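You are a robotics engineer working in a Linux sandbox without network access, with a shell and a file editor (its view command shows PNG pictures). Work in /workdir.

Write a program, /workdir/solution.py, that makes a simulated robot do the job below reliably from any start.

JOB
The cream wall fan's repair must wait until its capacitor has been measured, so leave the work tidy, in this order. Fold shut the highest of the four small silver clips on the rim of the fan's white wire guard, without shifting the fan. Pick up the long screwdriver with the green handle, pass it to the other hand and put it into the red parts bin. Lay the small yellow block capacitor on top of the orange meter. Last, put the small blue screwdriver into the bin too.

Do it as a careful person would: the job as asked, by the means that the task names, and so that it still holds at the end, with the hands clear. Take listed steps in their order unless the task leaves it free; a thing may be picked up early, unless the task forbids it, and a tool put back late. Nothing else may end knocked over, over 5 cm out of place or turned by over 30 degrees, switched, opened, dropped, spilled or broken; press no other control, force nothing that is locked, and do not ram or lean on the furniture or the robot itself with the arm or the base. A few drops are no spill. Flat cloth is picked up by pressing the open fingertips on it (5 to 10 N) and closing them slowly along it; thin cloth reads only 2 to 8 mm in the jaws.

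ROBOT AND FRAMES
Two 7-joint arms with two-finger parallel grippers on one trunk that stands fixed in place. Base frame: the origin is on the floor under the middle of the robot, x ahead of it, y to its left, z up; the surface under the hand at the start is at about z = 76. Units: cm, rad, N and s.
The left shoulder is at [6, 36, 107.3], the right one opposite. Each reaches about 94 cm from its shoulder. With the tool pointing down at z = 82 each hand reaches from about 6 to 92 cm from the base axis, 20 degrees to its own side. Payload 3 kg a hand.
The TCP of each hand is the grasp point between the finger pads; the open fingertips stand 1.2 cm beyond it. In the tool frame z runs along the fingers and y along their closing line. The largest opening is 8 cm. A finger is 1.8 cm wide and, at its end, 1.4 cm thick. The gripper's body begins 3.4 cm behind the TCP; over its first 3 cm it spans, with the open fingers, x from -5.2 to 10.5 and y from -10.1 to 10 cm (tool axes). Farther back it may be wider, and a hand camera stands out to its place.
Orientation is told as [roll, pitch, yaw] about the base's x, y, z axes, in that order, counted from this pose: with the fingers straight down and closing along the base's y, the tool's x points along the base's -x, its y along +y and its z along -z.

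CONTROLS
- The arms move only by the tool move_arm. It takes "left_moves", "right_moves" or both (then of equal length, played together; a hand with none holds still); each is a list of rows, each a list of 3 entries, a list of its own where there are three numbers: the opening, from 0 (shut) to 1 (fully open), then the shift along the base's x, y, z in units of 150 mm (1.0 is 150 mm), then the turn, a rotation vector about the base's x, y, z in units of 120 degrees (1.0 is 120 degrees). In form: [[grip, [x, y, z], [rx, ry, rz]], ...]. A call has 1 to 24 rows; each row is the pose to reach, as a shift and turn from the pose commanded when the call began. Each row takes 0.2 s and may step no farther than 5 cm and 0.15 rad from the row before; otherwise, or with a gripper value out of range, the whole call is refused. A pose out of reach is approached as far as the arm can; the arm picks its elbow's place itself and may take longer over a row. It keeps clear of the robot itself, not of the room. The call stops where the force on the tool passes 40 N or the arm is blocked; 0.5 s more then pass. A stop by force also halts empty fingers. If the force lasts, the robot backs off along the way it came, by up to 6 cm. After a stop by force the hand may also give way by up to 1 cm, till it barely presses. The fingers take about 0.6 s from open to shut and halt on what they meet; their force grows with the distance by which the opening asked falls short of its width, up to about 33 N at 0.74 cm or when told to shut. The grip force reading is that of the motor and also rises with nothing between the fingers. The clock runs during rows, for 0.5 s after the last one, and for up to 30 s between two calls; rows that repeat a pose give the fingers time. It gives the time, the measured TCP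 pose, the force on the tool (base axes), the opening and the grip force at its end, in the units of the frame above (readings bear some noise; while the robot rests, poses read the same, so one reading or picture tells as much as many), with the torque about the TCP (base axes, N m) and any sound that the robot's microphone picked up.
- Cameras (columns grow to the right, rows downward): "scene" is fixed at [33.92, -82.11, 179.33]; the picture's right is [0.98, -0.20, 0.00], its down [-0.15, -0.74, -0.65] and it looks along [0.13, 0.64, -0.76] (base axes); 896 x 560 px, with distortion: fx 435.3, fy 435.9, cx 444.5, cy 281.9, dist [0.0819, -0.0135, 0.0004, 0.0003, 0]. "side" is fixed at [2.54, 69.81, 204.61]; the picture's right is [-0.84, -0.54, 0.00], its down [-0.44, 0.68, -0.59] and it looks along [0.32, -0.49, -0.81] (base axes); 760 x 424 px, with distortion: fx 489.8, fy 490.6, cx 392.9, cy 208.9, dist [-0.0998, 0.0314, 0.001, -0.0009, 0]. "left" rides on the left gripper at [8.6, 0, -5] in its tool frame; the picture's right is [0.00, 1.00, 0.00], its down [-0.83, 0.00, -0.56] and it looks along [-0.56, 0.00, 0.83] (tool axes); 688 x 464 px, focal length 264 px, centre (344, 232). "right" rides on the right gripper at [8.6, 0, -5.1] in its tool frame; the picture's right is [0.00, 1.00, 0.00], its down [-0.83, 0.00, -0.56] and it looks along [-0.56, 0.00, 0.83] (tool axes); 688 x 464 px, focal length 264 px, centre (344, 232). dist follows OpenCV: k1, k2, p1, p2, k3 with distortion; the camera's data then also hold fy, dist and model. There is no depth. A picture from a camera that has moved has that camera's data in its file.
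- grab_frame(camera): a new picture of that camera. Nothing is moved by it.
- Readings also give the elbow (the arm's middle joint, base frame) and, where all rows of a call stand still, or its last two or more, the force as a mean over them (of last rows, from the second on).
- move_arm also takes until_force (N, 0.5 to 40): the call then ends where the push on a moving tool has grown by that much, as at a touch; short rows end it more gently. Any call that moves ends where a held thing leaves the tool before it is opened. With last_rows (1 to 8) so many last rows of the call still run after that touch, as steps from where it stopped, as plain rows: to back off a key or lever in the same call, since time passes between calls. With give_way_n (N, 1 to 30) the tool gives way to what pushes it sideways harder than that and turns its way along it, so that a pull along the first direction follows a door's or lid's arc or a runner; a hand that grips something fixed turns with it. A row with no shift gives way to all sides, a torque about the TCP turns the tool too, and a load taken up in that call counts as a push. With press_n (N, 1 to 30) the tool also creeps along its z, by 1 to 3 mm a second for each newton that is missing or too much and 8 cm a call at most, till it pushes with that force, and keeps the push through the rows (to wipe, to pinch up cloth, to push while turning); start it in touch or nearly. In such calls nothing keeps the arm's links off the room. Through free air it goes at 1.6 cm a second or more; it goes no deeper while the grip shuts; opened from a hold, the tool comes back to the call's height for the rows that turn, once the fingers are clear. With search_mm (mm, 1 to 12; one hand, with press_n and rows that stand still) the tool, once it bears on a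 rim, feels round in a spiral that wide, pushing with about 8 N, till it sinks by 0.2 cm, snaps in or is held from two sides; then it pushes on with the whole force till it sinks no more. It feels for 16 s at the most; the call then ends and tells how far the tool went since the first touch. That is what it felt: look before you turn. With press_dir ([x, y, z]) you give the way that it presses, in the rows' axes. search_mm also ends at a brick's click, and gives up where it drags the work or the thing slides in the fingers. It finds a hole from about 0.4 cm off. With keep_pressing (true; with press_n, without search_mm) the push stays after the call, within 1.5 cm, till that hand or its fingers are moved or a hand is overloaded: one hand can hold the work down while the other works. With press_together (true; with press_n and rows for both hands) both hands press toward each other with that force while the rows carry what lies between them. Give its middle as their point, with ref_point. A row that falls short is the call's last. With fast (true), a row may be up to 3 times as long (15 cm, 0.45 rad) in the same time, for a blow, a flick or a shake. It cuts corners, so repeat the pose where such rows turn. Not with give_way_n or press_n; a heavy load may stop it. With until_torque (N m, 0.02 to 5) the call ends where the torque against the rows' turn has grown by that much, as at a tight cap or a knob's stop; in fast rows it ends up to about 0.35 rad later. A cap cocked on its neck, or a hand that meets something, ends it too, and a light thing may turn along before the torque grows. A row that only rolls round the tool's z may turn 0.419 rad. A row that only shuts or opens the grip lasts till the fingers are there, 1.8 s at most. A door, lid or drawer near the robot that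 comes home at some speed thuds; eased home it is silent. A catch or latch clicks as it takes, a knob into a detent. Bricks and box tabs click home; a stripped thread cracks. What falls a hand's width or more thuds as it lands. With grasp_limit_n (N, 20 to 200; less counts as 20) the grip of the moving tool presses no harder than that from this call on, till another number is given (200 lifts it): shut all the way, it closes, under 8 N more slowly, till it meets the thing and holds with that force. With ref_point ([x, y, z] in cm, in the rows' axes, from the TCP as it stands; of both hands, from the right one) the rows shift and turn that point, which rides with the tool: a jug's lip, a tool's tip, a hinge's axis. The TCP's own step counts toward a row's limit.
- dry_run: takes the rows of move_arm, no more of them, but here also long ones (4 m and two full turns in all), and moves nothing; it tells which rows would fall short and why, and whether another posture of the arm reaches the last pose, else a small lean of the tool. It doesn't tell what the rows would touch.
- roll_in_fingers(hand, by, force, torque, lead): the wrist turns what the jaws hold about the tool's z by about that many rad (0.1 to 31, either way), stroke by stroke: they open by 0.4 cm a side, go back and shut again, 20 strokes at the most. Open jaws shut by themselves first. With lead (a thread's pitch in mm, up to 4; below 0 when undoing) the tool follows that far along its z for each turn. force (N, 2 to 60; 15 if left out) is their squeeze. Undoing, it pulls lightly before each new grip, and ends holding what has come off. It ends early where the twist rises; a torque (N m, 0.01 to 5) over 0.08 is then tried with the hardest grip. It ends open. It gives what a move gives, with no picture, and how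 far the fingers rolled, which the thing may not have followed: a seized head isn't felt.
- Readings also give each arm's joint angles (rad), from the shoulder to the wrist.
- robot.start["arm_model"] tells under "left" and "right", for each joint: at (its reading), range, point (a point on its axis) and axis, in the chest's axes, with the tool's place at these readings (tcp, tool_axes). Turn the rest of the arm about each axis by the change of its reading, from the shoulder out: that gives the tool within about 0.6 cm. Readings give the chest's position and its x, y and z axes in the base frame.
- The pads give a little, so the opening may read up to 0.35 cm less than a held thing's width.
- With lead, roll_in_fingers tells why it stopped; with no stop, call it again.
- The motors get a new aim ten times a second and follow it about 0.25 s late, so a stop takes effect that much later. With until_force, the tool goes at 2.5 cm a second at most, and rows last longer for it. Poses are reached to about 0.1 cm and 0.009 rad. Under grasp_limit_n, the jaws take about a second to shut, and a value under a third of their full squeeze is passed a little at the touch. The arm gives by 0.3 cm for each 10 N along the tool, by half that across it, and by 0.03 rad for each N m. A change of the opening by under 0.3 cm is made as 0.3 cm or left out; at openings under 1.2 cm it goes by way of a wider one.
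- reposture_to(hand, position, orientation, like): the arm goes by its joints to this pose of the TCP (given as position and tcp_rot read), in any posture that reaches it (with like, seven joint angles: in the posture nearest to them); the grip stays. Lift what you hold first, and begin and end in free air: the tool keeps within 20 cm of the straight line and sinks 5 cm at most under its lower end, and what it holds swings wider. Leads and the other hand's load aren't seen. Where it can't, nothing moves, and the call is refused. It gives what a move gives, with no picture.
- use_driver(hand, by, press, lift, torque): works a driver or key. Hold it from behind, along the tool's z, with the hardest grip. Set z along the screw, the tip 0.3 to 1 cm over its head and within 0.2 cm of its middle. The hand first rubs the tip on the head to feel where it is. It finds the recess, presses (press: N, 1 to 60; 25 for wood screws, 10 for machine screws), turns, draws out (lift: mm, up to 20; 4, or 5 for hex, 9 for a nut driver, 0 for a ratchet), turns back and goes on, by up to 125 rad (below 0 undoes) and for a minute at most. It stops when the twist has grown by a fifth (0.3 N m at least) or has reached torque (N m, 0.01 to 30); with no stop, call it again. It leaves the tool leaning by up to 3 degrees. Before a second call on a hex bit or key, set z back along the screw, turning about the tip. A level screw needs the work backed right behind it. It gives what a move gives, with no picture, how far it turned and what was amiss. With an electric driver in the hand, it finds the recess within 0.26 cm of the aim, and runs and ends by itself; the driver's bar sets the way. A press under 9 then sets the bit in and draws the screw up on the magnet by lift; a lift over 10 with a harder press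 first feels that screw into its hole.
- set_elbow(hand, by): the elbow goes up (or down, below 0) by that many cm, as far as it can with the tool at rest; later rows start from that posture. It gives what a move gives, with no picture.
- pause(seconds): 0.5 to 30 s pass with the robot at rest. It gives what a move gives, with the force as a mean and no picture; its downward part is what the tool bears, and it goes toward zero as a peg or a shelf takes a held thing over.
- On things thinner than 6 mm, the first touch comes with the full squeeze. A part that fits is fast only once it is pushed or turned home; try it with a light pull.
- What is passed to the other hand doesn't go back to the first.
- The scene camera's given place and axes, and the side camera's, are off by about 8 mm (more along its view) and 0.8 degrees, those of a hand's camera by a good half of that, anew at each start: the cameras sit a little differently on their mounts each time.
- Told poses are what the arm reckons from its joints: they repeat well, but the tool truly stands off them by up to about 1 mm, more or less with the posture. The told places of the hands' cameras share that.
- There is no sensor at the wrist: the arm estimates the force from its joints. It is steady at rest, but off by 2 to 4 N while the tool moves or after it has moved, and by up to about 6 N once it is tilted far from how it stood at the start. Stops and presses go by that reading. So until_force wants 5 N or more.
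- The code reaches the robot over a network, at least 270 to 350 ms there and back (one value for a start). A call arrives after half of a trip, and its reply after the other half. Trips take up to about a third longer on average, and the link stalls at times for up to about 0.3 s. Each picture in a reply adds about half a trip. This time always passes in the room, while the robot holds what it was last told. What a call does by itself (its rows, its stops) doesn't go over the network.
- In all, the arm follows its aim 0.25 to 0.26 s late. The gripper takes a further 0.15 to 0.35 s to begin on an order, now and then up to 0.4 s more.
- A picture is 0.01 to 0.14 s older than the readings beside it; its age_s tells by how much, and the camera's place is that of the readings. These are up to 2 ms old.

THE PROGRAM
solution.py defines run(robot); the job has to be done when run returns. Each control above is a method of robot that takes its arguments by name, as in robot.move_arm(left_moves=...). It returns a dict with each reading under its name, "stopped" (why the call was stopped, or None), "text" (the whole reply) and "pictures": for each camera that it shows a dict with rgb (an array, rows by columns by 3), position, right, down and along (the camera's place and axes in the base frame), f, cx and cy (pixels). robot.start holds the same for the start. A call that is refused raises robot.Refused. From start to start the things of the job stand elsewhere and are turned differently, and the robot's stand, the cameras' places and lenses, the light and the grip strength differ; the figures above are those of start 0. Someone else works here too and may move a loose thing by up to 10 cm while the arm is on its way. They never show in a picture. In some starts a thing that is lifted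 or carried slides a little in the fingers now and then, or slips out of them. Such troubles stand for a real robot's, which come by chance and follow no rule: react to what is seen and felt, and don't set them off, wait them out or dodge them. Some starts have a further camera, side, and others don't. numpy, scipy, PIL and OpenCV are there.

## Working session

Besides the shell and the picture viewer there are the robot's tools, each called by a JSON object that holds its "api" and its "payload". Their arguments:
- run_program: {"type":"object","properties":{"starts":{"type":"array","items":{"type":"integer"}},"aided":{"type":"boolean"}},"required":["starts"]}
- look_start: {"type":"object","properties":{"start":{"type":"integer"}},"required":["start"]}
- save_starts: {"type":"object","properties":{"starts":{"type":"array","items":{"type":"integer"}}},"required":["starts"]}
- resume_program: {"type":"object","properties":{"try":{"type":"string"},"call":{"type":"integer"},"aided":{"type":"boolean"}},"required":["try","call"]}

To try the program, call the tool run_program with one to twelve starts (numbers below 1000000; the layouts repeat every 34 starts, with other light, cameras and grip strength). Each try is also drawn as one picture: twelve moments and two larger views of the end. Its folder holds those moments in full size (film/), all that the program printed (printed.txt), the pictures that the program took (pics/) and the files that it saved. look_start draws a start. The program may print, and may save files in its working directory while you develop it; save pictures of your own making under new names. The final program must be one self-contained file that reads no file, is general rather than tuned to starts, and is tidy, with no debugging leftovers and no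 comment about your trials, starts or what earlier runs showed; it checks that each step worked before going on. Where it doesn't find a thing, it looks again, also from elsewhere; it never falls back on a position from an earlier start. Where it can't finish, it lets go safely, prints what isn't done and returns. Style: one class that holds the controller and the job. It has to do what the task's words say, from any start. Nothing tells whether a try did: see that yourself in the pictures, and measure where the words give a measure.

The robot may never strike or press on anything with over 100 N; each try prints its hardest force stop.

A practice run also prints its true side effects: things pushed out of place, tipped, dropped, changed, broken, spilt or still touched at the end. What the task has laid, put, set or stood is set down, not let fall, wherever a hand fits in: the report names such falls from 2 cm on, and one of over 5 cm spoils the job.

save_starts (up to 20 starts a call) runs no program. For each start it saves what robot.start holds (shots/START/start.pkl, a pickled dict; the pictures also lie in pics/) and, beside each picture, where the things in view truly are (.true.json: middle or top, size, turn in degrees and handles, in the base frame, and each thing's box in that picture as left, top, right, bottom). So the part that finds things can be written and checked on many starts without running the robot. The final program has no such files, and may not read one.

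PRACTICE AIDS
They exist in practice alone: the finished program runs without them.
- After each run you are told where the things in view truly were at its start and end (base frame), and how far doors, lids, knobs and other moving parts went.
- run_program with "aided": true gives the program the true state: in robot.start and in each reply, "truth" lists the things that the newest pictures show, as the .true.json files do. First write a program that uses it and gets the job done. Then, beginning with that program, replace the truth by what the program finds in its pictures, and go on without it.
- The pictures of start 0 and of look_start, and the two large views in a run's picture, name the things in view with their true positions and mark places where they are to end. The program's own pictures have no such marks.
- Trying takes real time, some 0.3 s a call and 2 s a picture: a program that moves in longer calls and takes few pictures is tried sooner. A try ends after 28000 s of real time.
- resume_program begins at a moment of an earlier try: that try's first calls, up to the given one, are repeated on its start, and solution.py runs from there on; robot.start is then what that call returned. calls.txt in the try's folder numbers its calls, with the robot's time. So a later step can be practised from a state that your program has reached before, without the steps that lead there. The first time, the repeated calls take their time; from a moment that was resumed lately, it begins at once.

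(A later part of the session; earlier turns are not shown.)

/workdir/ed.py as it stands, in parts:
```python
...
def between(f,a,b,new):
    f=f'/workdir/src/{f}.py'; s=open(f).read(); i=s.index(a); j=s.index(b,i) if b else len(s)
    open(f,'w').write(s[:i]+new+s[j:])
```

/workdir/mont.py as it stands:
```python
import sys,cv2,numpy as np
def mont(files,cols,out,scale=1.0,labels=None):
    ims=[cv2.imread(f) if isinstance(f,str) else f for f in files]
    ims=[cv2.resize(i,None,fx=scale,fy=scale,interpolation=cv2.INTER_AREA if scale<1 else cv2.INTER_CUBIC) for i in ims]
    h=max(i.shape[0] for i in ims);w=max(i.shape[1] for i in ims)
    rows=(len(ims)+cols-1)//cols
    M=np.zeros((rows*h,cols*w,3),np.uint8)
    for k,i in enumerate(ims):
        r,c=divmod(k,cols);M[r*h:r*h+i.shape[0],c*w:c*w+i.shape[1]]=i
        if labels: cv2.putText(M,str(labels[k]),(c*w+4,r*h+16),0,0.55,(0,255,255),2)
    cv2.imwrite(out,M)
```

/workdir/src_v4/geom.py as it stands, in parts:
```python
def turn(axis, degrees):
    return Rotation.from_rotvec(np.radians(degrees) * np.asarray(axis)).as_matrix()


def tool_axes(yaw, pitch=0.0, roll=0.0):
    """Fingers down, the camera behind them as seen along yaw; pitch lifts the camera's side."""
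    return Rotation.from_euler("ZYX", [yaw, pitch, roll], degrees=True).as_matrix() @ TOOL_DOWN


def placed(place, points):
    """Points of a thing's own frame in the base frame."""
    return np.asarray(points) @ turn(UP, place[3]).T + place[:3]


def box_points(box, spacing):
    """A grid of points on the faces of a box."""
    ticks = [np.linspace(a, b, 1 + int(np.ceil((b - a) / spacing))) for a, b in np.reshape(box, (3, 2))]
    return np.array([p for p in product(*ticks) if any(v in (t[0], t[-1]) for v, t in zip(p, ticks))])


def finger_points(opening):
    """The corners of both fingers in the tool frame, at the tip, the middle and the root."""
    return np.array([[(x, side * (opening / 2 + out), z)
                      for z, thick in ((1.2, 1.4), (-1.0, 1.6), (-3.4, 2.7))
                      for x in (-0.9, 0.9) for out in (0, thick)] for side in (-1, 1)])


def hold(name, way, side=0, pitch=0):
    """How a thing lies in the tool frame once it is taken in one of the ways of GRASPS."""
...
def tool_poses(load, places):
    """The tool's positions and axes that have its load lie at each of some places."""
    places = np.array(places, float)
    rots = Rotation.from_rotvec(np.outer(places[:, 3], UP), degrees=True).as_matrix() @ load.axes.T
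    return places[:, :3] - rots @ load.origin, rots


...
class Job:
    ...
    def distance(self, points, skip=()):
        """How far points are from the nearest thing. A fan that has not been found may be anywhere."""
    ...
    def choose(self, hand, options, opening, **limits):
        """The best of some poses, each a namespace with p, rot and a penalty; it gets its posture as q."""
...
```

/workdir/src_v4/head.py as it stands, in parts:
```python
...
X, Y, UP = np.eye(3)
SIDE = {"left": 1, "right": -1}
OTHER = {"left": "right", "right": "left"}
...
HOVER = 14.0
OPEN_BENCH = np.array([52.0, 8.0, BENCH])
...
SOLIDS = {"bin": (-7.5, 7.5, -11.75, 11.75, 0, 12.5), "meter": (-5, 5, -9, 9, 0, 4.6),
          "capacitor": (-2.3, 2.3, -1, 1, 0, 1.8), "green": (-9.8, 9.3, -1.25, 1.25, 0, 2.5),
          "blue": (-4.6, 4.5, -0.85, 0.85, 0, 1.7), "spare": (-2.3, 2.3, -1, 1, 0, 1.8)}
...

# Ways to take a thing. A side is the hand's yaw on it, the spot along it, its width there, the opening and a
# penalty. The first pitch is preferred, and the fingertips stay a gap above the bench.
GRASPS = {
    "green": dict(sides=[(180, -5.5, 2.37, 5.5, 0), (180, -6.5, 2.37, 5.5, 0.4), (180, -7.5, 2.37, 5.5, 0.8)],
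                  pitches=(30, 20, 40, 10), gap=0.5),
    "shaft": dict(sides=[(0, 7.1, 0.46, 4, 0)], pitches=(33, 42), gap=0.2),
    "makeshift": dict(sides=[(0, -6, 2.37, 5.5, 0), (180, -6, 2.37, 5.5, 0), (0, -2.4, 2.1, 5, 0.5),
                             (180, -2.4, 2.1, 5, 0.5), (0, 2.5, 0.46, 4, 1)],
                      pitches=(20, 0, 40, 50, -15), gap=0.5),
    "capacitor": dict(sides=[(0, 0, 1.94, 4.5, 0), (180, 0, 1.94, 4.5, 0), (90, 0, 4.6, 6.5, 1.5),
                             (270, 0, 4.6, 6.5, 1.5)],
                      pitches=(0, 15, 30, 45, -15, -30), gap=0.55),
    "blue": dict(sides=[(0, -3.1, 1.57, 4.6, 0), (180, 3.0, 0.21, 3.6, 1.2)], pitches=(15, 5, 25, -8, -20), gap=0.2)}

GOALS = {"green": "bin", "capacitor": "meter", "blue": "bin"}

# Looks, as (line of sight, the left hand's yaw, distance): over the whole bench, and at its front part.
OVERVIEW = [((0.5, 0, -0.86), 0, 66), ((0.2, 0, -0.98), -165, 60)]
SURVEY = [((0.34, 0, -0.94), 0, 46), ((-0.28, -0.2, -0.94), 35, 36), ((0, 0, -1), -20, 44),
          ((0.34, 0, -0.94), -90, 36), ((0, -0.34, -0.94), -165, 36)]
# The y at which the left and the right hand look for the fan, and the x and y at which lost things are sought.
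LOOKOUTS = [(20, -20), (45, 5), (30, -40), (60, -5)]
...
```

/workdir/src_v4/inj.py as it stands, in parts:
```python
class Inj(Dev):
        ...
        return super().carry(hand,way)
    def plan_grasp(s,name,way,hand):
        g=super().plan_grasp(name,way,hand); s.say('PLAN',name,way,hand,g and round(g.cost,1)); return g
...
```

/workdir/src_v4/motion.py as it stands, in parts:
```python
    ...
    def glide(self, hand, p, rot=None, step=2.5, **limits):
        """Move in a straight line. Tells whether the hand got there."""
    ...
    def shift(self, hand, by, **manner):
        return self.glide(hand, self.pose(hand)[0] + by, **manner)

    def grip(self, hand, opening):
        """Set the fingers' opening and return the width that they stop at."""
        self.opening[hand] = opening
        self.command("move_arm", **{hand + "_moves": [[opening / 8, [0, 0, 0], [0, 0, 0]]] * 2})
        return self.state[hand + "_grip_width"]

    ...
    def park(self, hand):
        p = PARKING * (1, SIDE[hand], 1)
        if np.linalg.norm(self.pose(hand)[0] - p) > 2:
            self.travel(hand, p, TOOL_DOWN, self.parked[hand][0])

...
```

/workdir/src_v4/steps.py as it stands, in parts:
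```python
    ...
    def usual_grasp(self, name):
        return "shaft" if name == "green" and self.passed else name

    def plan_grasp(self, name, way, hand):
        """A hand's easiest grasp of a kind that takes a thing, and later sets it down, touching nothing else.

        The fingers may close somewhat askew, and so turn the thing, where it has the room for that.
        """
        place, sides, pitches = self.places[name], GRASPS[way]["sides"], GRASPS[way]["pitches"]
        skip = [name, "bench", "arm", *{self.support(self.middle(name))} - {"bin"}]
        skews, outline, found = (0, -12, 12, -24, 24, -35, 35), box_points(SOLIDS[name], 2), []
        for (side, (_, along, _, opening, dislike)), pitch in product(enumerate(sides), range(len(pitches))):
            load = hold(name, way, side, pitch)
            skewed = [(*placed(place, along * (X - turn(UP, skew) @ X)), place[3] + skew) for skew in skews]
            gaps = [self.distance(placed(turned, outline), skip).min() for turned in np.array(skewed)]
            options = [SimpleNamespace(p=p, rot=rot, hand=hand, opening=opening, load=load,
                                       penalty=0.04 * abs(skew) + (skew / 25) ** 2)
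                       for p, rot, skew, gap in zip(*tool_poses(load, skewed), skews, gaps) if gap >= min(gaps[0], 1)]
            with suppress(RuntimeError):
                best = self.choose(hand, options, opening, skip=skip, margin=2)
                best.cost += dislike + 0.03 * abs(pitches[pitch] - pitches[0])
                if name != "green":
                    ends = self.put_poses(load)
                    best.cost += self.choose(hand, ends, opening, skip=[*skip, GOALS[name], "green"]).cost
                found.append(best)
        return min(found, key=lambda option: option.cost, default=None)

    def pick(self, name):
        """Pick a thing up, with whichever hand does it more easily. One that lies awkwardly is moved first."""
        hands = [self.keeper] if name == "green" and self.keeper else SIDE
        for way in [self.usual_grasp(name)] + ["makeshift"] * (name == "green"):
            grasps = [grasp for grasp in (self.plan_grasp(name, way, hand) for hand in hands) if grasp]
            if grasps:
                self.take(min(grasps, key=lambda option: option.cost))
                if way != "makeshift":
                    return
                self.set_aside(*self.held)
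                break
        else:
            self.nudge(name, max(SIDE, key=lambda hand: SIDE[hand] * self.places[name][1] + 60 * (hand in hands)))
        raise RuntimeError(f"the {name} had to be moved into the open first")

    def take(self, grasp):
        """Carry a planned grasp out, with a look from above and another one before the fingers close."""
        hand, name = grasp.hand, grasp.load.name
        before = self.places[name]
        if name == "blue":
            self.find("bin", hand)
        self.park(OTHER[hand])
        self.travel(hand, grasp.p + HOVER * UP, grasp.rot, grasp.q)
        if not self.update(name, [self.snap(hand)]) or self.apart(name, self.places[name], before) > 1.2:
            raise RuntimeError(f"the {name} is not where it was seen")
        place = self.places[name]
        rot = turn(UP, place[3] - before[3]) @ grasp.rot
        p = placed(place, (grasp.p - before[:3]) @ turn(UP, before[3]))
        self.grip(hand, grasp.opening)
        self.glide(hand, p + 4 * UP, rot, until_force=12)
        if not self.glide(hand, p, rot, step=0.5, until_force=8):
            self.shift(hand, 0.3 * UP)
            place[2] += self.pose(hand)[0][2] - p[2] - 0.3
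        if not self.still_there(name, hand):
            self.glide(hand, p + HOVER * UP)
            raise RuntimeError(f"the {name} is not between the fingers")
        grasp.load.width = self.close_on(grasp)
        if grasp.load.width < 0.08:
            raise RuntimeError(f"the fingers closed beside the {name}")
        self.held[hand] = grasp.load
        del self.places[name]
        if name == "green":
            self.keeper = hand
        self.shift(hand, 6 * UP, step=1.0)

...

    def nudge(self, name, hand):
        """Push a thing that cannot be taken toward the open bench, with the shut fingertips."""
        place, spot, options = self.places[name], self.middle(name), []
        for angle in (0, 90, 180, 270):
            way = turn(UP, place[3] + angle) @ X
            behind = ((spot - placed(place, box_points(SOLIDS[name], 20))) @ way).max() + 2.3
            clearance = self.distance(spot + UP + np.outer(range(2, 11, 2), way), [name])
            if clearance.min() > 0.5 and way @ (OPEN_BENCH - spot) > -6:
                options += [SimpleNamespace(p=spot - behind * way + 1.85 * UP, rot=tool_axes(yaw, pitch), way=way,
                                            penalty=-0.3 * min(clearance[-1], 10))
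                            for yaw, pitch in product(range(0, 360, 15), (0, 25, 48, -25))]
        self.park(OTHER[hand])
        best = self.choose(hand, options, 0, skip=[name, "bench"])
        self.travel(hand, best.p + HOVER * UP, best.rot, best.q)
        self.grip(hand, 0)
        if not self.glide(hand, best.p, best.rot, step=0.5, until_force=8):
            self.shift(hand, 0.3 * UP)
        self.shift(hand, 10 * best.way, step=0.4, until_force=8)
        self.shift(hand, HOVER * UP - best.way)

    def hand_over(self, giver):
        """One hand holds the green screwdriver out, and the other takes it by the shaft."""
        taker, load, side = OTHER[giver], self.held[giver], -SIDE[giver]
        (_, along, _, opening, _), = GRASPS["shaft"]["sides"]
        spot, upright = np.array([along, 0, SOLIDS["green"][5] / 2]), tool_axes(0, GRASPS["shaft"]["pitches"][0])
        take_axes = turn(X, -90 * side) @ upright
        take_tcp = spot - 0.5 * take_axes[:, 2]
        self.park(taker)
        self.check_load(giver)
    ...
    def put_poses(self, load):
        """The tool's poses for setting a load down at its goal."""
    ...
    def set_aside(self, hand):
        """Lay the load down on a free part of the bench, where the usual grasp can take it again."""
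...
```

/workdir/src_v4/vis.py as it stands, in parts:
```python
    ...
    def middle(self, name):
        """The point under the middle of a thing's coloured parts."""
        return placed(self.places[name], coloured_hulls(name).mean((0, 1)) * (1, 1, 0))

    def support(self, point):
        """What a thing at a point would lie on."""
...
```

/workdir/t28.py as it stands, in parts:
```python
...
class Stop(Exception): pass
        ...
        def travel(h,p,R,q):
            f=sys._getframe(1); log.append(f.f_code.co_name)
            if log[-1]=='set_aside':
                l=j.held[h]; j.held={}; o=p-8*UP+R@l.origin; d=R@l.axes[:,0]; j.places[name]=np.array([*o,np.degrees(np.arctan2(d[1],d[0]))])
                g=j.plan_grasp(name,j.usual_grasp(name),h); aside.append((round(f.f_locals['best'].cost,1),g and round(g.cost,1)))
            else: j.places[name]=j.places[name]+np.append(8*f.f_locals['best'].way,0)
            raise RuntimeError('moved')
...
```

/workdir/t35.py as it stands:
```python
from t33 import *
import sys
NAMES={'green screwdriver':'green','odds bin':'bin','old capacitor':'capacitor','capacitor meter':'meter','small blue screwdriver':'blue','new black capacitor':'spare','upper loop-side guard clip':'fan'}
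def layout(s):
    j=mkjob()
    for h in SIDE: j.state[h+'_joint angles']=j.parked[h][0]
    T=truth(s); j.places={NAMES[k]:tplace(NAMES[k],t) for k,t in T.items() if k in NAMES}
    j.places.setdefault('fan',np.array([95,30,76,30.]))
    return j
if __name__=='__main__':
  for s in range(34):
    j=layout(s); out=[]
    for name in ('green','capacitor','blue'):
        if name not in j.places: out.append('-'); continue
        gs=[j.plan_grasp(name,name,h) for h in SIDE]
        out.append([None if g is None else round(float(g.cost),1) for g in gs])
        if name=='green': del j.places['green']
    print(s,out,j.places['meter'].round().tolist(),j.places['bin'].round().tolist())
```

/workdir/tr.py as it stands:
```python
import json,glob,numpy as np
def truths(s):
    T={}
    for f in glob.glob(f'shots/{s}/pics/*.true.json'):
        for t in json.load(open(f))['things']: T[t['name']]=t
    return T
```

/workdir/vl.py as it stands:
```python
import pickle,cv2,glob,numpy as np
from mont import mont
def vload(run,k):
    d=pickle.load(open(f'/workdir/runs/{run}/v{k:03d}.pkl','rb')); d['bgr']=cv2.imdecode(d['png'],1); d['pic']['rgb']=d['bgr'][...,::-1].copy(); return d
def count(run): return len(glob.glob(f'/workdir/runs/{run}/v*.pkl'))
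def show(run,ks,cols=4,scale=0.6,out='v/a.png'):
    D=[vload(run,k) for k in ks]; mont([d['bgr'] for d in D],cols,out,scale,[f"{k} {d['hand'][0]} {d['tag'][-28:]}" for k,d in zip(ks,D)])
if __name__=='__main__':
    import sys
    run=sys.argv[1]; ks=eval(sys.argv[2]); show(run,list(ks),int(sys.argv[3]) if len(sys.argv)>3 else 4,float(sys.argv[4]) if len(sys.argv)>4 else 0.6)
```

```bash
cd /workdir && grep -n -E "left the|PRINT|LOAD|LOC green" runs/032_start10/log.txt | cut -c1-170; echo; sed -n '/STEP put the blue/,$p' runs/032_start32/log.txt | cut -c1-150
```

```text
41:LOC green [83.2, -25.0, 76.0, 11.2] err [0.02, 0.26, -0.2, 0.21] [(1.15, 83, -25, 11), (1.15, 83, -25, 371), (0.95, 74, -27, 191)]
69:LOC green [83.2, -25.1, 76.0, 11.6] err [0.01, 0.21, -0.2, 0.6] [(1.06, 83, -25, 12), (0.8, 74, -27, 192)]
72:LOC green [83.2, -25.1, 76.0, 11.6] err [-0.02, 0.17, -0.2, 0.61] [(1.05, 83, -25, 12), (0.78, 74, -27, 191)]
79:  184 pick.take.shift.glide r [77.6, -26.3, 84.0] F[-2, 0, 0] w0.0 q[-0.1, 0.7, 0.2, 1.8, -0.6, 0.1, -2.8] stopped in row 7 (right hand): the held thing left the tool;
80:PRINT Trying to pass the green screwdriver over and put it in the bin: the green left the right hand.
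85:LOC green [84.0, -28.4, 76.0, 373.7] err [0.11, 0.17, 0.3, -0.35] [(1.04, 84, -28, 374), (1.04, 84, -28, 14), (0.79, 74, -31, 193)]
88:LOC green [83.9, -28.5, 76.0, 373.8] err [-0.01, 0.15, 0.3, -0.24] [(1.04, 84, -28, 374), (0.79, 74, -31, 554)]
95:  212 pick.take.shift.glide r [78.4, -29.8, 83.2] F[-1, 0, -1] w0.0 q[-0.3, 0.8, 0.3, 1.8, -0.6, 0.1, -2.9] stopped in row 7 (right hand): the held thing left the tool
96:PRINT Trying to pass the green screwdriver over and put it in the bin: the green left the right hand.
101:LOC green [83.2, -29.5, 76.0, 1.8] err [0.02, 0.2, 0.3, 0.81] [(1.06, 83, -30, 2), (0.79, 73, -30, 181)]
104:LOC green [83.2, -29.5, 76.0, 1.9] err [0.02, 0.16, 0.3, 0.85] [(1.04, 83, -30, 2), (0.76, 73, -30, 182)]
113:LOAD True [ 0.3 -0.  -0.4] 2 [-0.4 -0.   0.4]
124:LOAD True [-0.2  0.   0.3] -1 [-0.1 -0.1  0. ]
133:  303 put.travel.carry l [45.6, -23.4, 105.9] F[4, -1, 1] w0.0 q[0.8, 0.4, 0.2, 1.6, 0.6, 0.9, -1.2] stopped in row 5 (left hand): the held thing left the tool; the c
134:PRINT Trying to pass the green screwdriver over and put it in the bin: the green left the left hand.
140:LOC green [42.5, -29.5, 76.0, 269.9] err [0.01, 0.04, 0.5, 0.95] [(1.04, 43, -29, 270), (1.04, 43, -29, 270), (0.79, 43, -20, 89)]
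142:PRINT Trying to pass the green screwdriver over and put it in the bin: the left hand has no clear way there.
145:LOC green [42.5, -29.4, 76.0, 269.6] err [-0.03, 0.06, 0.5, 0.64] [(1.04, 42, -29, 270), (0.78, 42, -20, 450)]
147:PRINT Trying to pass the green screwdriver over and put it in the bin: the left hand has no clear way there.
150:LOC green [42.5, -29.4, 76.0, 269.6] err [-0.01, 0.06, 0.5, 0.61] [(1.06, 42, -29, 270), (0.78, 43, -20, 449)]
152:PRINT Trying to pass the green screwdriver over and put it in the bin: the left hand has no clear way there.
155:LOC green [42.5, -29.4, 76.0, 269.5] err [-0.01, 0.05, 0.5, 0.46] [(1.05, 42, -29, 269), (0.8, 43, -20, 450)]
157:PRINT Trying to pass the green screwdriver over and put it in the bin: the left hand has no clear way there.
160:LOC green [42.5, -29.5, 76.0, 269.7] err [-0.03, 0.04, 0.5, 0.74] [(1.06, 42, -29, 270), (0.78, 43, -20, 449)]
162:PRINT Trying to pass the green screwdriver over and put it in the bin: the left hand has no clear way there.
165:PRINT Not done: pass the green screwdriver over and put it in the bin; lay the capacitor on the meter; put the blue screwdriver in the bin.

STEP put the blue screwdriver in the bin
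  355 find.look_at.park.travel.swing l [30.0, 78.0, 124.0] F[-1, 0, -1] w7.99 q[-1.1, -0.2, 0.0, 1.9, 0.0, 1.5, -1.1] 
  359 find.look_at.travel.swing r [39.3, -40.4, 104.3] F[0, 0, 2] w7.94 q[-0.1, -0.4, 0.0, 2.5, -0.0, 1.4, -0.1] 
  [pic 34 right find.look_at]
LOC blue [31.7, -39.3, 76.0, 494.7] err [0.13, -0.2, 0.0, 0.73] [(0.91, 32, -39, 495), (0.74, 35, -42, 675)]
  366 pick.take.find.look_at.travel.swing r [32.7, -13.9, 114.3] F[2, 3, 0] w7.94 q[0.6, -0.4, 0.0, 2.3, 0.1, 1.6, 0.1] 
  [pic 35 right pick.take.find.look_at]
LOC bin [30.0, -17.9, 76.0, 433.7] err [0.02, -0.08, 0.0, 0.68] [(0.92, 30, -18, 434), (0.89, 28, -17, 614), (0.55, 27, -13, 524)]
  372 pick.take.travel.swing r [34.0, -41.7, 91.6] F[1, 1, 1] w7.94 q[-0.2, -0.4, -0.1, 2.9, 0.2, 0.9, -2.8] 
  [pic 36 right pick.take]
LOC blue [31.6, -39.1, 76.0, 494.1] err [0.05, -0.02, 0.0, 0.12] [(0.9, 32, -39, 494), (0.78, 34, -42, 675)]
  374 pick.take.grip r [34.0, -41.7, 91.6] F[1, 1, 1] w4.64 q[-0.2, -0.4, -0.1, 2.9, 0.2, 0.9, -2.8] 
  379 pick.take.glide r [33.9, -41.4, 81.7] F[0, 1, 2] w4.64 q[-0.2, 0.0, -0.1, 2.9, 0.3, 0.6, -2.9] 
  382 pick.take.glide r [34.0, -41.5, 77.6] F[0, 0, 1] w4.64 q[-0.2, 0.2, -0.0, 2.8, 0.5, 0.5, -3.0] 
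  [pic 37 right pick.take.still_there]
STILL blue score 0.67 apart 0.29 err [0.05, -0.02, 0.0, 0.12]
  385 pick.take.close_on.grip r [34.0, -41.5, 77.7] F[-1, 0, 1] w1.53 q[-0.2, 0.2, -0.0, 2.8, 0.5, 0.5, -3.0] 
  387 pick.take.shift.glide r [33.9, -41.5, 83.7] F[0, 1, 0] w1.53 q[-0.2, -0.1, -0.1, 2.9, 0.3, 0.7, -2.9] 
  390 put.travel.shift.glide r [33.9, -41.5, 99.0] F[0, 1, 0] w1.53 q[-0.2, -0.5, -0.1, 2.8, 0.1, 1.2, -2.7] 
  395 put.travel.carry r [31.1, -22.8, 99.0] F[0, 0, 2] w1.53 q[-0.2, -0.8, 0.9, 2.8, 0.1, 1.2, -0.9] 
  397 put.travel.carry.swing r [31.0, -22.8, 99.0] F[2, 1, -1] w1.53 q[0.7, -0.5, 0.0, 2.8, -0.4, 1.3, -0.4] 
  398 put.travel.glide r [31.0, -22.8, 98.4] F[2, 2, 1] w1.53 q[0.7, -0.4, 0.0, 2.8, -0.4, 1.3, -0.4] 
  [pic 38 right put.still_there]
STILL bin score 0.87 apart 0.38 err [0.02, -0.08, 0.0, 0.68]
  405 put.glide r [31.0, -22.8, 86.7] F[0, 1, 1] w1.53 q[0.7, -0.1, 0.0, 2.8, -0.5, 0.9, -0.2] 
  407 put.glide r [31.0, -22.8, 85.2] F[2, 2, 2] w1.53 q[0.7, -0.1, 0.0, 2.8, -0.6, 0.9, -0.2] stopped in row 5 (right hand): the force on the tool ch
  408 put.shift.glide r [31.0, -22.8, 85.3] F[2, 1, 0] w1.53 q[0.7, -0.1, 0.0, 2.8, -0.6, 0.9, -0.2] 
  409 put.release.grip r [31.0, -22.8, 85.3] F[1, 2, 0] w3.13 q[0.7, -0.1, 0.0, 2.8, -0.6, 0.9, -0.2] 
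  412 put.release.shift.glide r [30.9, -22.8, 91.5] F[2, 2, -1] w3.13 q[0.7, -0.3, 0.0, 2.8, -0.5, 1.1, -0.3] 
  414 put.release.shift.glide r [31.0, -22.9, 106.0] F[1, 1, 0] w3.13 q[0.7, -0.6, 0.0, 2.6, -0.4, 1.5, -0.5] 
  416 look_at.travel.swing r [33.1, -12.4, 110.4] F[2, 1, 0] w3.13 q[0.7, -0.4, 0.0, 2.3, -0.1, 1.5, -0.3] 
  418 look_at.grip r [33.2, -12.4, 110.4] F[2, 0, 0] w7.99 q[0.7, -0.4, 0.0, 2.3, -0.1, 1.5, -0.3] 
  [pic 39 right look_at]
LOC bin [30.1, -17.9, 76.0, 433.8] err [0.06, -0.05, 0.0, 0.78] [(0.9, 30, -18, 434), (0.86, 28, -17, 614), (0.54, 27, -13, 524)]
LOC blue [32.4, -20.9, 76.7, 86.4] err [0.05, 0.03, 0.6, 0.37] [(0.69, 32, -21, 86), (0.69, 33, -21, 442), (0.65, 32, -21, 89)]
STEP take the hands clear
STEP take the hands clear
  430 park.travel.swing r [30.0, -78.0, 124.0] F[0, 2, 0] w7.99 q[-1.0, -0.2, -0.0, 1.9, 0.0, 1.5, -1.1] 
PRINT All done.
```

```bash
cd /workdir && for r in runs/03[12]_start* runs/028_start*; do echo "$(basename $r) $(sed -n '/STEP put the blue/,$p' $r/log.txt | grep -E "put.glide" | tail -1 | cut -c1-140)"; done | grep put; grep -n "fall" runs/0*/printed.txt | head -3; grep -B1 -A3 "^ *14[0-9]" runs/032_start32/calls.txt | head -5 | cut -c1-200
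```

```text
031_start0   421 put.glide r [33.2, -28.0, 79.8] F[3, 4, 1] w1.52 q[0.0, 0.2, 0.4, 2.8, -0.7, 0.8, -0.4] 
031_start1   373 put.glide r [39.0, -11.2, 79.8] F[2, -2, -1] w1.53 q[0.2, 0.4, 0.3, 2.3, 0.2, 0.9, 0.6] 
031_start12   407 put.glide r [37.1, -19.1, 79.9] F[0, -1, 2] w1.53 q[0.2, 0.3, 0.4, 2.5, -0.7, 0.9, -0.4] stopped in row 6 (right hand): the force on t
031_start14   401 put.glide r [41.8, -21.5, 79.8] F[4, 0, 1] w1.52 q[0.3, 0.3, 0.2, 2.4, -0.6, 0.9, -0.5] stopped in row 7 (right hand): the force on th
031_start2   396 put.glide r [37.4, -23.0, 80.9] F[0, -2, 1] w1.51 q[0.1, 0.2, 0.4, 2.6, -0.8, 0.8, -0.5] stopped in row 6 (right hand): the force on t
031_start3   389 put.glide r [36.0, -21.2, 79.8] F[1, -2, 2] w1.54 q[0.2, 0.3, 0.3, 2.5, -0.3, 0.9, 0.2] 
031_start5   394 put.glide r [40.2, -21.9, 80.0] F[0, 0, 6] w1.53 q[0.2, 0.4, 0.3, 2.4, -0.3, 1.0, 0.2] 
032_start16   416 put.glide r [25.1, 1.7, 83.0] F[-2, -1, -1] w1.56 q[0.6, 0.3, 0.3, 2.5, 0.7, 0.8, 0.4] stopped in row 7 (right hand): the force on the
032_start19   394 put.glide r [32.6, -17.4, 79.9] F[-2, 1, 3] w1.54 q[0.3, 0.3, 0.2, 2.6, 0.1, 0.9, 0.4] 
032_start20   446 put.glide l [34.6, -0.9, 82.9] F[1, 1, 0] w1.54 q[0.7, 0.5, 0.1, 2.1, 0.2, 1.1, 0.6] stopped in row 10 (left hand): the force on the t
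032_start25   396 put.glide r [35.4, -18.3, 79.9] F[1, -1, 5] w1.54 q[0.4, 0.3, 0.0, 2.5, 0.4, 0.9, 0.5] 
032_start28   367 put.glide r [46.6, -5.1, 80.0] F[0, 1, 2] w1.55 q[0.4, 0.5, 0.2, 2.1, 0.5, 0.9, 0.4] 
032_start31   412 put.glide r [28.2, -16.3, 79.8] F[-1, -1, 3] w1.55 q[0.2, 0.2, 0.4, 2.7, 0.1, 0.8, 0.4] 
032_start32   407 put.glide r [31.0, -22.8, 85.2] F[2, 2, 2] w1.53 q[0.7, -0.1, 0.0, 2.8, -0.6, 0.9, -0.2] stopped in row 5 (right hand): the force on t
028_start28   553 put.put.glide r [46.7, -5.2, 83.2] F[-1, 0, -2] w1.55 q[0.5, 0.5, 0.0, 2.1, 0.6, 1.0, 0.4] stopped in row 8 (right hand): the force on
028_start31   504 put.put.glide r [28.3, -16.1, 81.1] F[2, -1, 1] w1.55 q[0.6, 0.2, 0.0, 2.7, 0.2, 0.9, 0.3] stopped in row 6 (right hand): the force on
runs/009_start0/printed.txt:6:DRY left hand would fall short: row 6, 7, 8, 9, 10 (row 6: joint 7 at its end (1 is at the shoulder); short by 1.1 cm and 0.314 rad; another posture of the arm reaches the last pose)
runs/009_start0/printed.txt:15:DRY left hand would fall short: row 8, 9, 10 (row 8: joint 7 at its end (1 is at the shoulder); short by 1.2 cm and 0.349 rad; another posture of the arm reaches the last pose)
runs/009_start0/printed.txt:18:DRY left hand would fall short: row 9, 10 (row 9: the arm is stretched; short by 0.6 cm and 0.017 rad; no clear posture reaches the last pose from here; it does with the tool turned by [-0.471, 0.209, 0.052] rad about the base axes)
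139 390.2 s move_arm
140 394.6 s move_arm
141 397.3 s reposture_to
142 398.3 s move_arm
143 398.8 s grab_frame
```

```bash
cd /workdir && ls runs/032_start32/film; python3 vl.py 032_start32 "[38,39]" 2 1.0
```

```text
00_0s.png
01_22s.png
02_41s.png
03_72s.png
04_117s.png
05_143s.png
06_173s.png
07_211s.png
08_253s.png
09_316s.png
10_372s.png
11_430s.png
```

View /workdir/v/a.png

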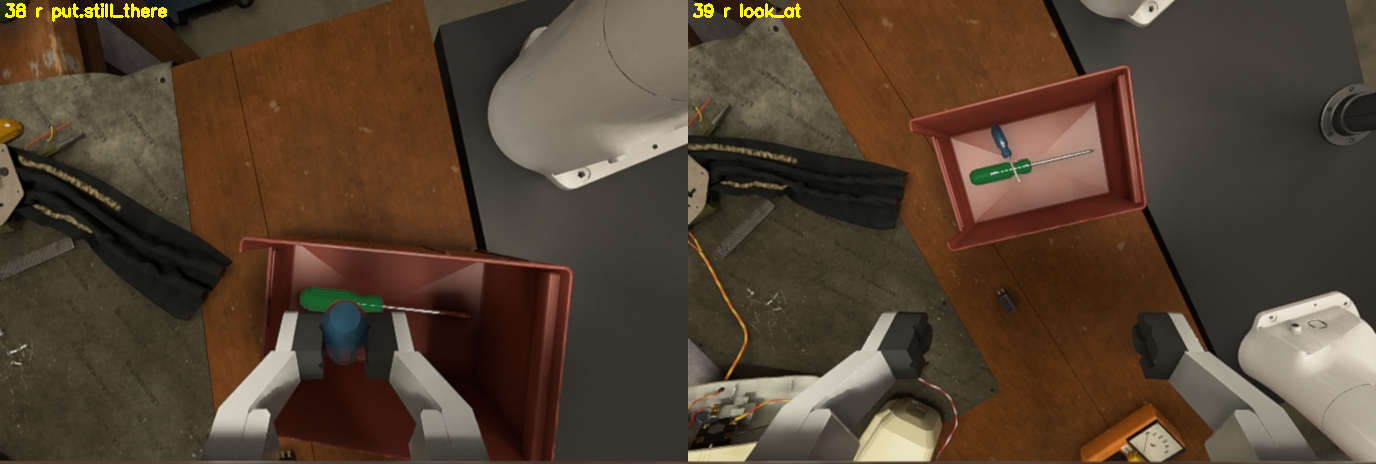

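```bash
cd /workdir && cat > e34.py <<'E'
from ed import *
between('head','# Ways to take a thing.','GOALS = ','''# Ways to take a thing. A side is the hand's yaw on it, the spot along it, its width there, the opening and a
# penalty. The first pitch is preferred, and the fingertips stay a gap above the bench. A makeshift grasp only
# serves to lay the thing down somewhere else.
GRASPS = {
    "green": dict(sides=[(180, -5.5, 2.37, 5.5, 0), (180, -6.5, 2.37, 5.5, 0.4), (180, -7.5, 2.37, 5.5, 0.8)],
                  pitches=(30, 20, 40, 10), gap=0.5),
    "shaft": dict(sides=[(0, 7.1, 0.46, 4, 0)], pitches=(33, 42), gap=0.2),
    "capacitor": dict(sides=[(0, 0, 1.94, 4.5, 0), (180, 0, 1.94, 4.5, 0), (90, 0, 4.6, 6.5, 1.5),
                             (270, 0, 4.6, 6.5, 1.5)],
                      pitches=(0, 15, 30, 45, -15, -30), gap=0.55),
    "blue": dict(sides=[(0, -3.1, 1.57, 4.6, 0), (180, 3.0, 0.21, 3.6, 1.2)], pitches=(15, 5, 25), gap=0.2),
    "makeshift green": dict(sides=[(yaw, *side) for yaw in (0, 180) for side in
                                   ((-7.5, 2.37, 5.5, 0.5), (-5, 2.37, 5.5, 0), (-2.4, 2.1, 5, 0.5),
                                    (2.5, 0.46, 4, 1), (7.1, 0.46, 4, 2))],
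                            pitches=(20, 0, 40, 50, -15), gap=0.4),
    "makeshift blue": dict(sides=[(yaw, *side) for yaw in (0, 180) for side in
                                  ((-3.1, 1.57, 4.6, 0), (-1.4, 1.57, 4.6, 0.2), (3.0, 0.21, 3.6, 1.2))],
                           pitches=(5, 25, 45, -10, -25), gap=0.2)}
GRASPS["makeshift capacitor"] = GRASPS["capacitor"]

''')
between('steps','    def plan_grasp','    def take(','''    def plan_grasp(self, name, way, hand):
        """A hand's easiest grasp of a kind that takes a thing, and later sets it down, touching nothing else.

        The fingers may close somewhat askew, and so turn the thing, where it has the room for that.
        """
        place, sides, pitches = self.places[name], GRASPS[way]["sides"], GRASPS[way]["pitches"]
        skip = [name, "bench", "arm", *{self.support(self.middle(name))} - {"bin"}]
        skews, outline, found = (0, -12, 12, -24, 24, -35, 35), box_points(SOLIDS[name], 2), []
        for side, (_, along, _, opening, dislike) in enumerate(sides):
            skewed = [(*placed(place, along * (X - turn(UP, skew) @ X)), place[3] + skew) for skew in skews]
            gaps = [self.distance(placed(turned, outline), skip).min() for turned in np.array(skewed)]
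            options = []
            for index, pitch in enumerate(pitches):
                load, penalty = hold(name, way, side, index), dislike + 0.03 * abs(pitch - pitches[0])
                with suppress(RuntimeError):
                    if way in ("capacitor", "blue"):
                        ends = self.put_poses(load)
                        penalty += self.choose(hand, ends, opening, skip=[*skip, GOALS[name], "green"]).cost
                    options += [SimpleNamespace(p=p, rot=rot, hand=hand, opening=opening, load=load,
                                                penalty=penalty + 0.04 * abs(skew) + (skew / 25) ** 2)
                                for p, rot, skew, gap in zip(*tool_poses(load, skewed), skews, gaps)
                                if gap >= min(gaps[0], 0.1)]
            with suppress(RuntimeError):
                found.append(self.choose(hand, options, opening, skip=skip, margin=2))
        return min(found, key=lambda option: option.cost, default=None)

    def pick(self, name):
        """Pick a thing up, with whichever hand does it more easily. One that lies awkwardly is moved first."""
        hands = [self.keeper] if name == "green" and self.keeper else SIDE
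        usual, makeshift = [min(filter(None, (self.plan_grasp(name, way, hand) for hand in hands)),
                                key=lambda option: option.cost, default=SimpleNamespace(cost=np.inf))
                            for way in (self.usual_grasp(name), "makeshift " + name)]
        if usual.cost < makeshift.cost + 7:
            self.take(usual)
            return
        if makeshift.cost < np.inf:
            self.take(makeshift)
            self.set_aside(makeshift.hand)
        else:
            self.nudge(name, hands)
        raise RuntimeError(f"the {name} had to be moved into the open first")

''')
between('steps','    def nudge','    def hand_over','''    def pushes(self, name):
        """Ways to push a thing along the bench: where the fingertips begin, the push, and the room that it gains."""
        place, spot, outline = self.places[name], self.middle(name), box_points(SOLIDS[name], 1.5)
        for angle, length in product((0, 90, 180, 270), (5, 10)):
            way = turn(UP, place[3] + angle) @ X
            gaps = [self.distance(placed(place, outline) + step * way, [name]) for step in range(0, length + 1)]
            on_bench = (spot + length * way)[:2] >= np.minimum(spot[:2] - 1, self.bench_corner + 2)
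            if on_bench.all() and np.min(gaps) >= min(gaps[0].min() - 1, 0):
                gain = np.minimum(gaps[-1], 11).mean() - 0.3 * np.linalg.norm(spot + length * way - OPEN_BENCH)
                yield spot - ((spot - placed(place, outline)) @ way).max() * way, way, length, gain

    def nudge(self, name, hands):
        """Push a thing that cannot be taken toward the open bench, with the shut fingertips."""
        options = []
        for (contact, way, length, gain), yaw, pitch in product(self.pushes(name), range(0, 360, 15), (0, 20, 36, -25)):
            rot = tool_axes(yaw, pitch)
            tips = finger_points(0)[:, :4].reshape(-1, 3) @ rot.T
            p = contact - (max(0.9, (tips @ way).max()) + 0.45) * way + (0.45 - tips[:, 2].min()) * UP
            options.append(SimpleNamespace(p=p, rot=rot, push=(length + 0.45) * way, gain=gain))
        raise NotImplementedError

''')
E
cat ed.py; grep -n "OPEN_BENCH" src/*.py | cut -c1-140
```

```text
def edit(f,pairs):
    f=f if '/' in f or f.endswith('.py') else f'/workdir/src/{f}.py'
    s=open(f).read()
    for a,b in pairs:
        assert a in s,a
        s=s.replace(a,b)
    open(f,'w').write(s)
def between(f,a,b,new):
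    f=f'/workdir/src/{f}.py'; s=open(f).read(); i=s.index(a); j=s.index(b,i) if b else len(s)
    open(f,'w').write(s[:i]+new+s[j:])
src/head.py:25:OPEN_BENCH = np.array([52.0, 8.0, BENCH])
src/steps.py:215:            if clearance.min() > 0.5 and way @ (OPEN_BENCH - spot) > -6:
src/steps.py:325:        options = [SimpleNamespace(p=p, rot=rot, penalty=min(cost, 20) + 0.04 * np.linalg.norm(p - OPEN_BENCH))
```

```bash
cd /workdir && python3 - <<'E'
s=open('e34.py').read()
i=s.index("        usual, makeshift = ["); j=s.index("        raise RuntimeError(f\"the {name} had to be")
s=s[:i]+'''        for way in (self.usual_grasp(name), "makeshift " + name):
            grasps = [grasp for grasp in (self.plan_grasp(name, way, hand) for hand in hands) if grasp]
            if grasps:
                self.take(min(grasps, key=lambda option: option.cost))
                if way == self.usual_grasp(name):
                    return
                self.set_aside(*self.held)
                break
        else:
            self.nudge(name, hands)
'''+s[j:]
i=s.index("between('steps','    def nudge'")
s=s[:i]+"""between('steps','    def nudge','    def hand_over','''    def pushes(self, name):
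        \"\"\"Poses from which the shut fingertips can push a thing into the open, but not past the outermost things.\"\"\"
        outlines = {each: placed(self.places[each], box_points(SOLIDS[each], 1.5)) for each in SOLIDS.keys() & self.places}
        spot, heading, edge = self.middle(name), self.places[name][3], np.vstack([*outlines.values()]).min(0) + 1
        for angle, length in product((0, 90, 180, 270), (5, 10)):
            way = turn(UP, heading + angle) @ X
            contact, end = spot - ((spot - outlines[name]) @ way).max() * way, spot + length * way
            gaps = self.distance(outlines[name] + np.arange(length + 1)[:, None, None] * way, [name])
            if gaps.min() < min(gaps[0].min() - 1, 0) or (end < edge)[:2].any():
                continue
            penalty = 0.15 * np.linalg.norm(end - OPEN_BENCH) - np.minimum(gaps[-1], 11).mean()
            for yaw, pitch in product(range(0, 360, 10), (0, 20, 36, -25)):
                rot = tool_axes(heading + yaw, pitch)
                tips = finger_points(0)[:, :4].reshape(-1, 3) @ rot.T
                p = contact - (max(0.9, (tips @ way).max()) + 0.45) * way + (0.45 - tips[:, 2].min()) * UP
                yield SimpleNamespace(p=p, rot=rot, push=(length + 0.45) * way, penalty=penalty)

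    def nudge(self, name, hands):
        \"\"\"Push a thing that cannot be taken, if possible with one of the hands that are to take it.\"\"\"
        found, skip = [], [name, "bench", "arm"]
        for hand in SIDE:
            options = list(self.pushes(name))
            with suppress(RuntimeError):
                best = self.choose(hand, options, 0, skip=skip)
                found.append((best.cost + 3 * (hand not in hands), hand, best))
        if not found:
            raise RuntimeError(f"the {name} lies where no hand gets at it")
        _, hand, best = min(found)
        self.park(OTHER[hand])
        self.travel(hand, best.p + HOVER * UP, best.rot, best.q)
        self.grip(hand, 0)
        if not self.glide(hand, best.p, best.rot, step=0.5, until_force=8):
            self.shift(hand, 0.3 * UP)
        self.shift(hand, best.push, step=0.4, until_force=8)
        self.shift(hand, HOVER * UP - 0.1 * best.push)

''')
"""
open('e34.py','w').write(s)
E
python3 e34.py && sed -i "s/8\*f.f_locals\['best'\].way/0.9*f.f_locals['best'].push/" t28.py && cat offl.py | head -30 && time timeout 500 python3 t35.py
```

```text
import pickle,numpy as np,types,importlib,time,sys
from tr import truths
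def build(parts):
    ns={}; exec(''.join(open(f'src/{p}.py').read() for p in parts),ns); return ns
NAMES={'green screwdriver':'green','odds bin':'bin','old capacitor':'capacitor','capacitor meter':'meter','small blue screwdriver':'blue'}
def true_places(T):
    P={}
    for n,k in NAMES.items():
        if n in T: P[k]=np.array([*T[n]['centre'][:2],76.2 if k=='green' else 76.0,T[n]['yaw']])
    c=T.get('upper loop-side guard clip')
    if c: P['fan']=np.array([c['pivot'][0]+12.53,c['pivot'][1]-6.55,76,30.27])
    return P
def job(ns,s):
    r=types.SimpleNamespace(start=pickle.load(open(f'shots/{s}/start.pkl','rb')))
    j=ns['Job'](r); j.places=true_places(truths(s)); return j
0 [[None, 0.4], [1.6, 0.9], [None, 1.2]] [30.0, 23.0, 76.0, -54.0] [36.0, -24.0, 76.0, -90.0]
1 [[None, 0.2], [1.4, 1.8], [8.0, 2.4]] [40.0, 25.0, 76.0, -52.0] [44.0, -10.0, 76.0, -17.0]
2 [[None, 0.2], [2.9, 6.0], [None, 0.4]] [33.0, 34.0, 76.0, 14.0] [39.0, -18.0, 76.0, -74.0]
3 [[None, 0.2], [4.4, 3.5], [None, 3.9]] [32.0, 15.0, 76.0, 108.0] [39.0, -17.0, 76.0, 27.0]
4 [[None, 0.2], [1.1, 0.2], [2.7, 3.6]] [29.0, 10.0, 76.0, -9.0] [30.0, -20.0, 76.0, -5.0]
5 [[None, 0.3], [0.9, 1.6], [8.6, 2.6]] [45.0, 22.0, 76.0, 156.0] [43.0, -18.0, 76.0, 27.0]
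6 [[None, 0.3], [2.2, 2.4], [6.0, 1.7]] [47.0, 22.0, 76.0, 146.0] [43.0, -8.0, 76.0, 177.0]
7 [[3.8, 0.3], [1.3, 2.2], [None, 3.4]] [42.0, 31.0, 76.0, 64.0] [32.0, -18.0, 76.0, 101.0]
8 [[None, 0.3], [2.7, 8.2], [3.0, 0.6]] [41.0, 37.0, 76.0, 68.0] [46.0, -2.0, 76.0, 8.0]
9 [[None, 0.3], [0.9, 2.0], [4.7, 0.9]] [49.0, 20.0, 76.0, -17.0] [37.0, -32.0, 76.0, 14.0]
10 [[None, 0.3], [1.3, 1.3], [7.4, 2.3]] [37.0, 17.0, 76.0, 14.0] [32.0, -22.0, 76.0, -10.0]
11 [[None, 0.2], [2.9, 2.3], [4.6, 0.3]] [41.0, 29.0, 76.0, 161.0] [34.0, -2.0, 76.0, 107.0]
12 [[None, 0.2], [3.1, 5.1], [None, 0.6]] [45.0, 30.0, 76.0, -60.0] [39.0, -14.0, 76.0, -85.0]
13 [[None, 0.3], [3.0, 6.1], [5.8, 2.7]] [46.0, 38.0, 76.0, 44.0] [45.0, -13.0, 76.0, -157.0]
14 [[None, 0.2], [1.1, 6.8], [6.8, 5.0]] [45.0, 43.0, 76.0, 29.0] [44.0, -17.0, 76.0, -89.0]
15 [[None, 0.2], [2.5, 1.9], [None, None]] [31.0, 29.0, 76.0, 38.0] [43.0, -21.0, 76.0, -5.0]
16 [[2.7, 0.2], [8.6, 7.0], [4.2, 3.3]] [44.0, 38.0, 76.0, 111.0] [30.0, -0.0, 76.0, -179.0]
17 [[None, 0.3], [2.0, 1.5], [None, 0.5]] [42.0, 28.0, 76.0, 178.0] [33.0, -16.0, 76.0, -154.0]
18 [[None, 0.4], [3.5, 4.7], [None, 5.5]] [36.0, 27.0, 76.0, 90.0] [35.0, -20.0, 76.0, -178.0]
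19 [[None, 0.2], [6.0, 6.9], [7.8, 6.7]] [40.0, 10.0, 76.0, 0.0] [37.0, -15.0, 76.0, 0.0]
20 [[None, 0.2], [2.8, 8.2], [8.7, 1.7]] [38.0, 41.0, 76.0, 158.0] [39.0, -4.0, 76.0, 177.0]
21 [[None, 0.3], [1.3, 0.6], [None, 3.7]] [36.0, 19.0, 76.0, 18.0] [40.0, -23.0, 76.0, 92.0]
22 [[None, 0.3], [2.3, 6.9], [8.5, 3.3]] [46.0, 37.0, 76.0, -3.0] [43.0, -18.0, 76.0, 122.0]
23 [[None, 0.3], [5.8, 4.8], [4.6, 0.5]] [42.0, 32.0, 76.0, 21.0] [40.0, -8.0, 76.0, -159.0]
24 [[4.5, 0.2], [1.8, 2.7], [8.5, 3.2]] [43.0, 31.0, 76.0, 49.0] [36.0, -14.0, 76.0, -24.0]
25 [[None, 0.3], [0.1, None], [None, 2.7]] [53.0, 42.0, 76.0, -84.0] [40.0, -18.0, 76.0, -23.0]
26 [[None, 0.2], [2.6, 2.3], [6.5, 0.6]] [36.0, 20.0, 76.0, 42.0] [36.0, -12.0, 76.0, -78.0]
27 [[None, 0.2], [1.4, 1.9], [None, 2.0]] [33.0, 23.0, 76.0, -32.0] [34.0, -21.0, 76.0, 122.0]
28 [[None, 0.3], [0.6, None], [3.7, 1.2]] [51.0, 44.0, 76.0, -120.0] [50.0, -8.0, 76.0, 166.0]
29 [[None, 1.3], [0.3, 1.5], [None, 0.3]] [48.0, 28.0, 76.0, -16.0] [54.0, -18.0, 76.0, -91.0]
30 [[None, 0.3], [3.3, 3.2], [None, 1.3]] [38.0, 20.0, 76.0, -143.0] [34.0, -16.0, 76.0, 17.0]
31 [[0.7, 0.2], [2.1, 10.5], [9.3, 0.7]] [28.0, 43.0, 76.0, 177.0] [32.0, -14.0, 76.0, 3.0]
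32 [[None, 0.3], [2.1, 5.9], [13.1, 4.5]] [40.0, 39.0, 76.0, 102.0] [30.0, -18.0, 76.0, 73.0]
33 [[None, 1.1], [0.1, 9.4], [3.5, 1.3]] [64.0, 27.0, 76.0, -166.0] [46.0, -6.0, 76.0, 166.0]
real	4m21.381s
user	4m20.832s
sys	0m0.390s
```

```bash
cd /workdir && cat > t38.py <<'E'
from t35 import *
import cProfile,pstats
j=layout(15); del j.places['green']
pr=cProfile.Profile(); pr.enable()
for way in ('blue','makeshift blue'):
    for h in SIDE:
        g=j.plan_grasp('blue',way,h); print(way,h,g and (round(g.cost,1),g.q.round(1),g.penalty))
pr.disable(); pstats.Stats(pr).sort_stats('cumtime').print_stats(12)
E
python3 t38.py | cut -c1-150 | grep -v "^$" | head -24
```

```text
blue left None
blue right None
makeshift blue left (np.float64(4.4), array([ 1.4,  0.3, -0.2,  2.2, -0.6,  0.3,  1.1]), 2.7816)
makeshift blue right None
         1018283 function calls (1018204 primitive calls) in 3.886 seconds
   Ordered by: cumulative time
   List reduced from 235 to 12 due to restriction <12>
   ncalls  tottime  percall  cumtime  percall filename:lineno(function)
        4    0.006    0.002    3.885    0.971 <string>:908(plan_grasp)
       28    0.002    0.000    3.776    0.135 <string>:351(choose)
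       28    0.004    0.000    3.773    0.135 <string>:337(costs)
   112/56    0.676    0.006    3.129    0.056 <string>:260(solve)
     3528    1.006    0.000    1.290    0.000 <string>:249(chain)
       56    0.034    0.001    0.639    0.011 <string>:316(room)
      224    0.204    0.001    0.555    0.002 <string>:286(distance)
    22270    0.347    0.000    0.347    0.000 {method 'reduce' of 'numpy.ufunc' objects}
```

```bash
cd /workdir && export OMP_NUM_THREADS=1 OPENBLAS_NUM_THREADS=1; (timeout 570 python3 t28.py 70 green_taker > o1.txt 2>&1 &) ; timeout 570 python3 t28.py 45 blue_wall > o2.txt 2>&1; sleep 5; cat o1.txt o2.txt | cut -c1-1200
```

```text
green_taker {'take set_aside take': 44, 'take': 24, 'nudge take set_aside take': 1, 'nudge take': 1} 237s [] aside worst [(3.8, 0.1), (3.5, 0.1), (3.5, 0.1), (3.0, 0.3), (2.9, np.float64(0.0)), (2.8, 0.5)]
blue_wall {'take set_aside take': 12, 'nudge take': 5, 'nudge nudge take': 2, 'nudge nudge FAIL': 1, 'nudge FAIL': 6, 'FAIL': 8, 'nudge nudge take set_aside take': 1, 'nudge nudge nudge nudge nudge': 2, 'nudge take set_aside take': 2} 393s [(22, [52, -8, 292], 3, -1.0), (7, [16, -17, 99], 2, 3.4), (6, [34, -6, 452], 1, 1.3), (20, [33, -18, 183], 2, 2.0), (23, [32, -14, -68], 1, 2.2), (18, [40, -6, 7], 2, 0.6), (23, [33, 4, 31], 1, 1.3), (0, [31, -14, 185], 1, 2.1), (22, [50, -26, 212], 1, 2.9), (25, [36, -31, -21], 2, 2.5), (5, [37, -25, 299], 1, 1.4), (14, [57, -18, -92], 1, 1.4), (14, [36, -27, 181], 2, 2.6), (27, [46, -23, 211], 2, 1.2), (32, [16, -15, 250], 1, 2.0)] aside worst [(4.1, 0.1), (4.0, 0.8), (3.9, 0.2), (3.9, 0.1), (3.9, 0.6), (3.7, 1.3)]
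```

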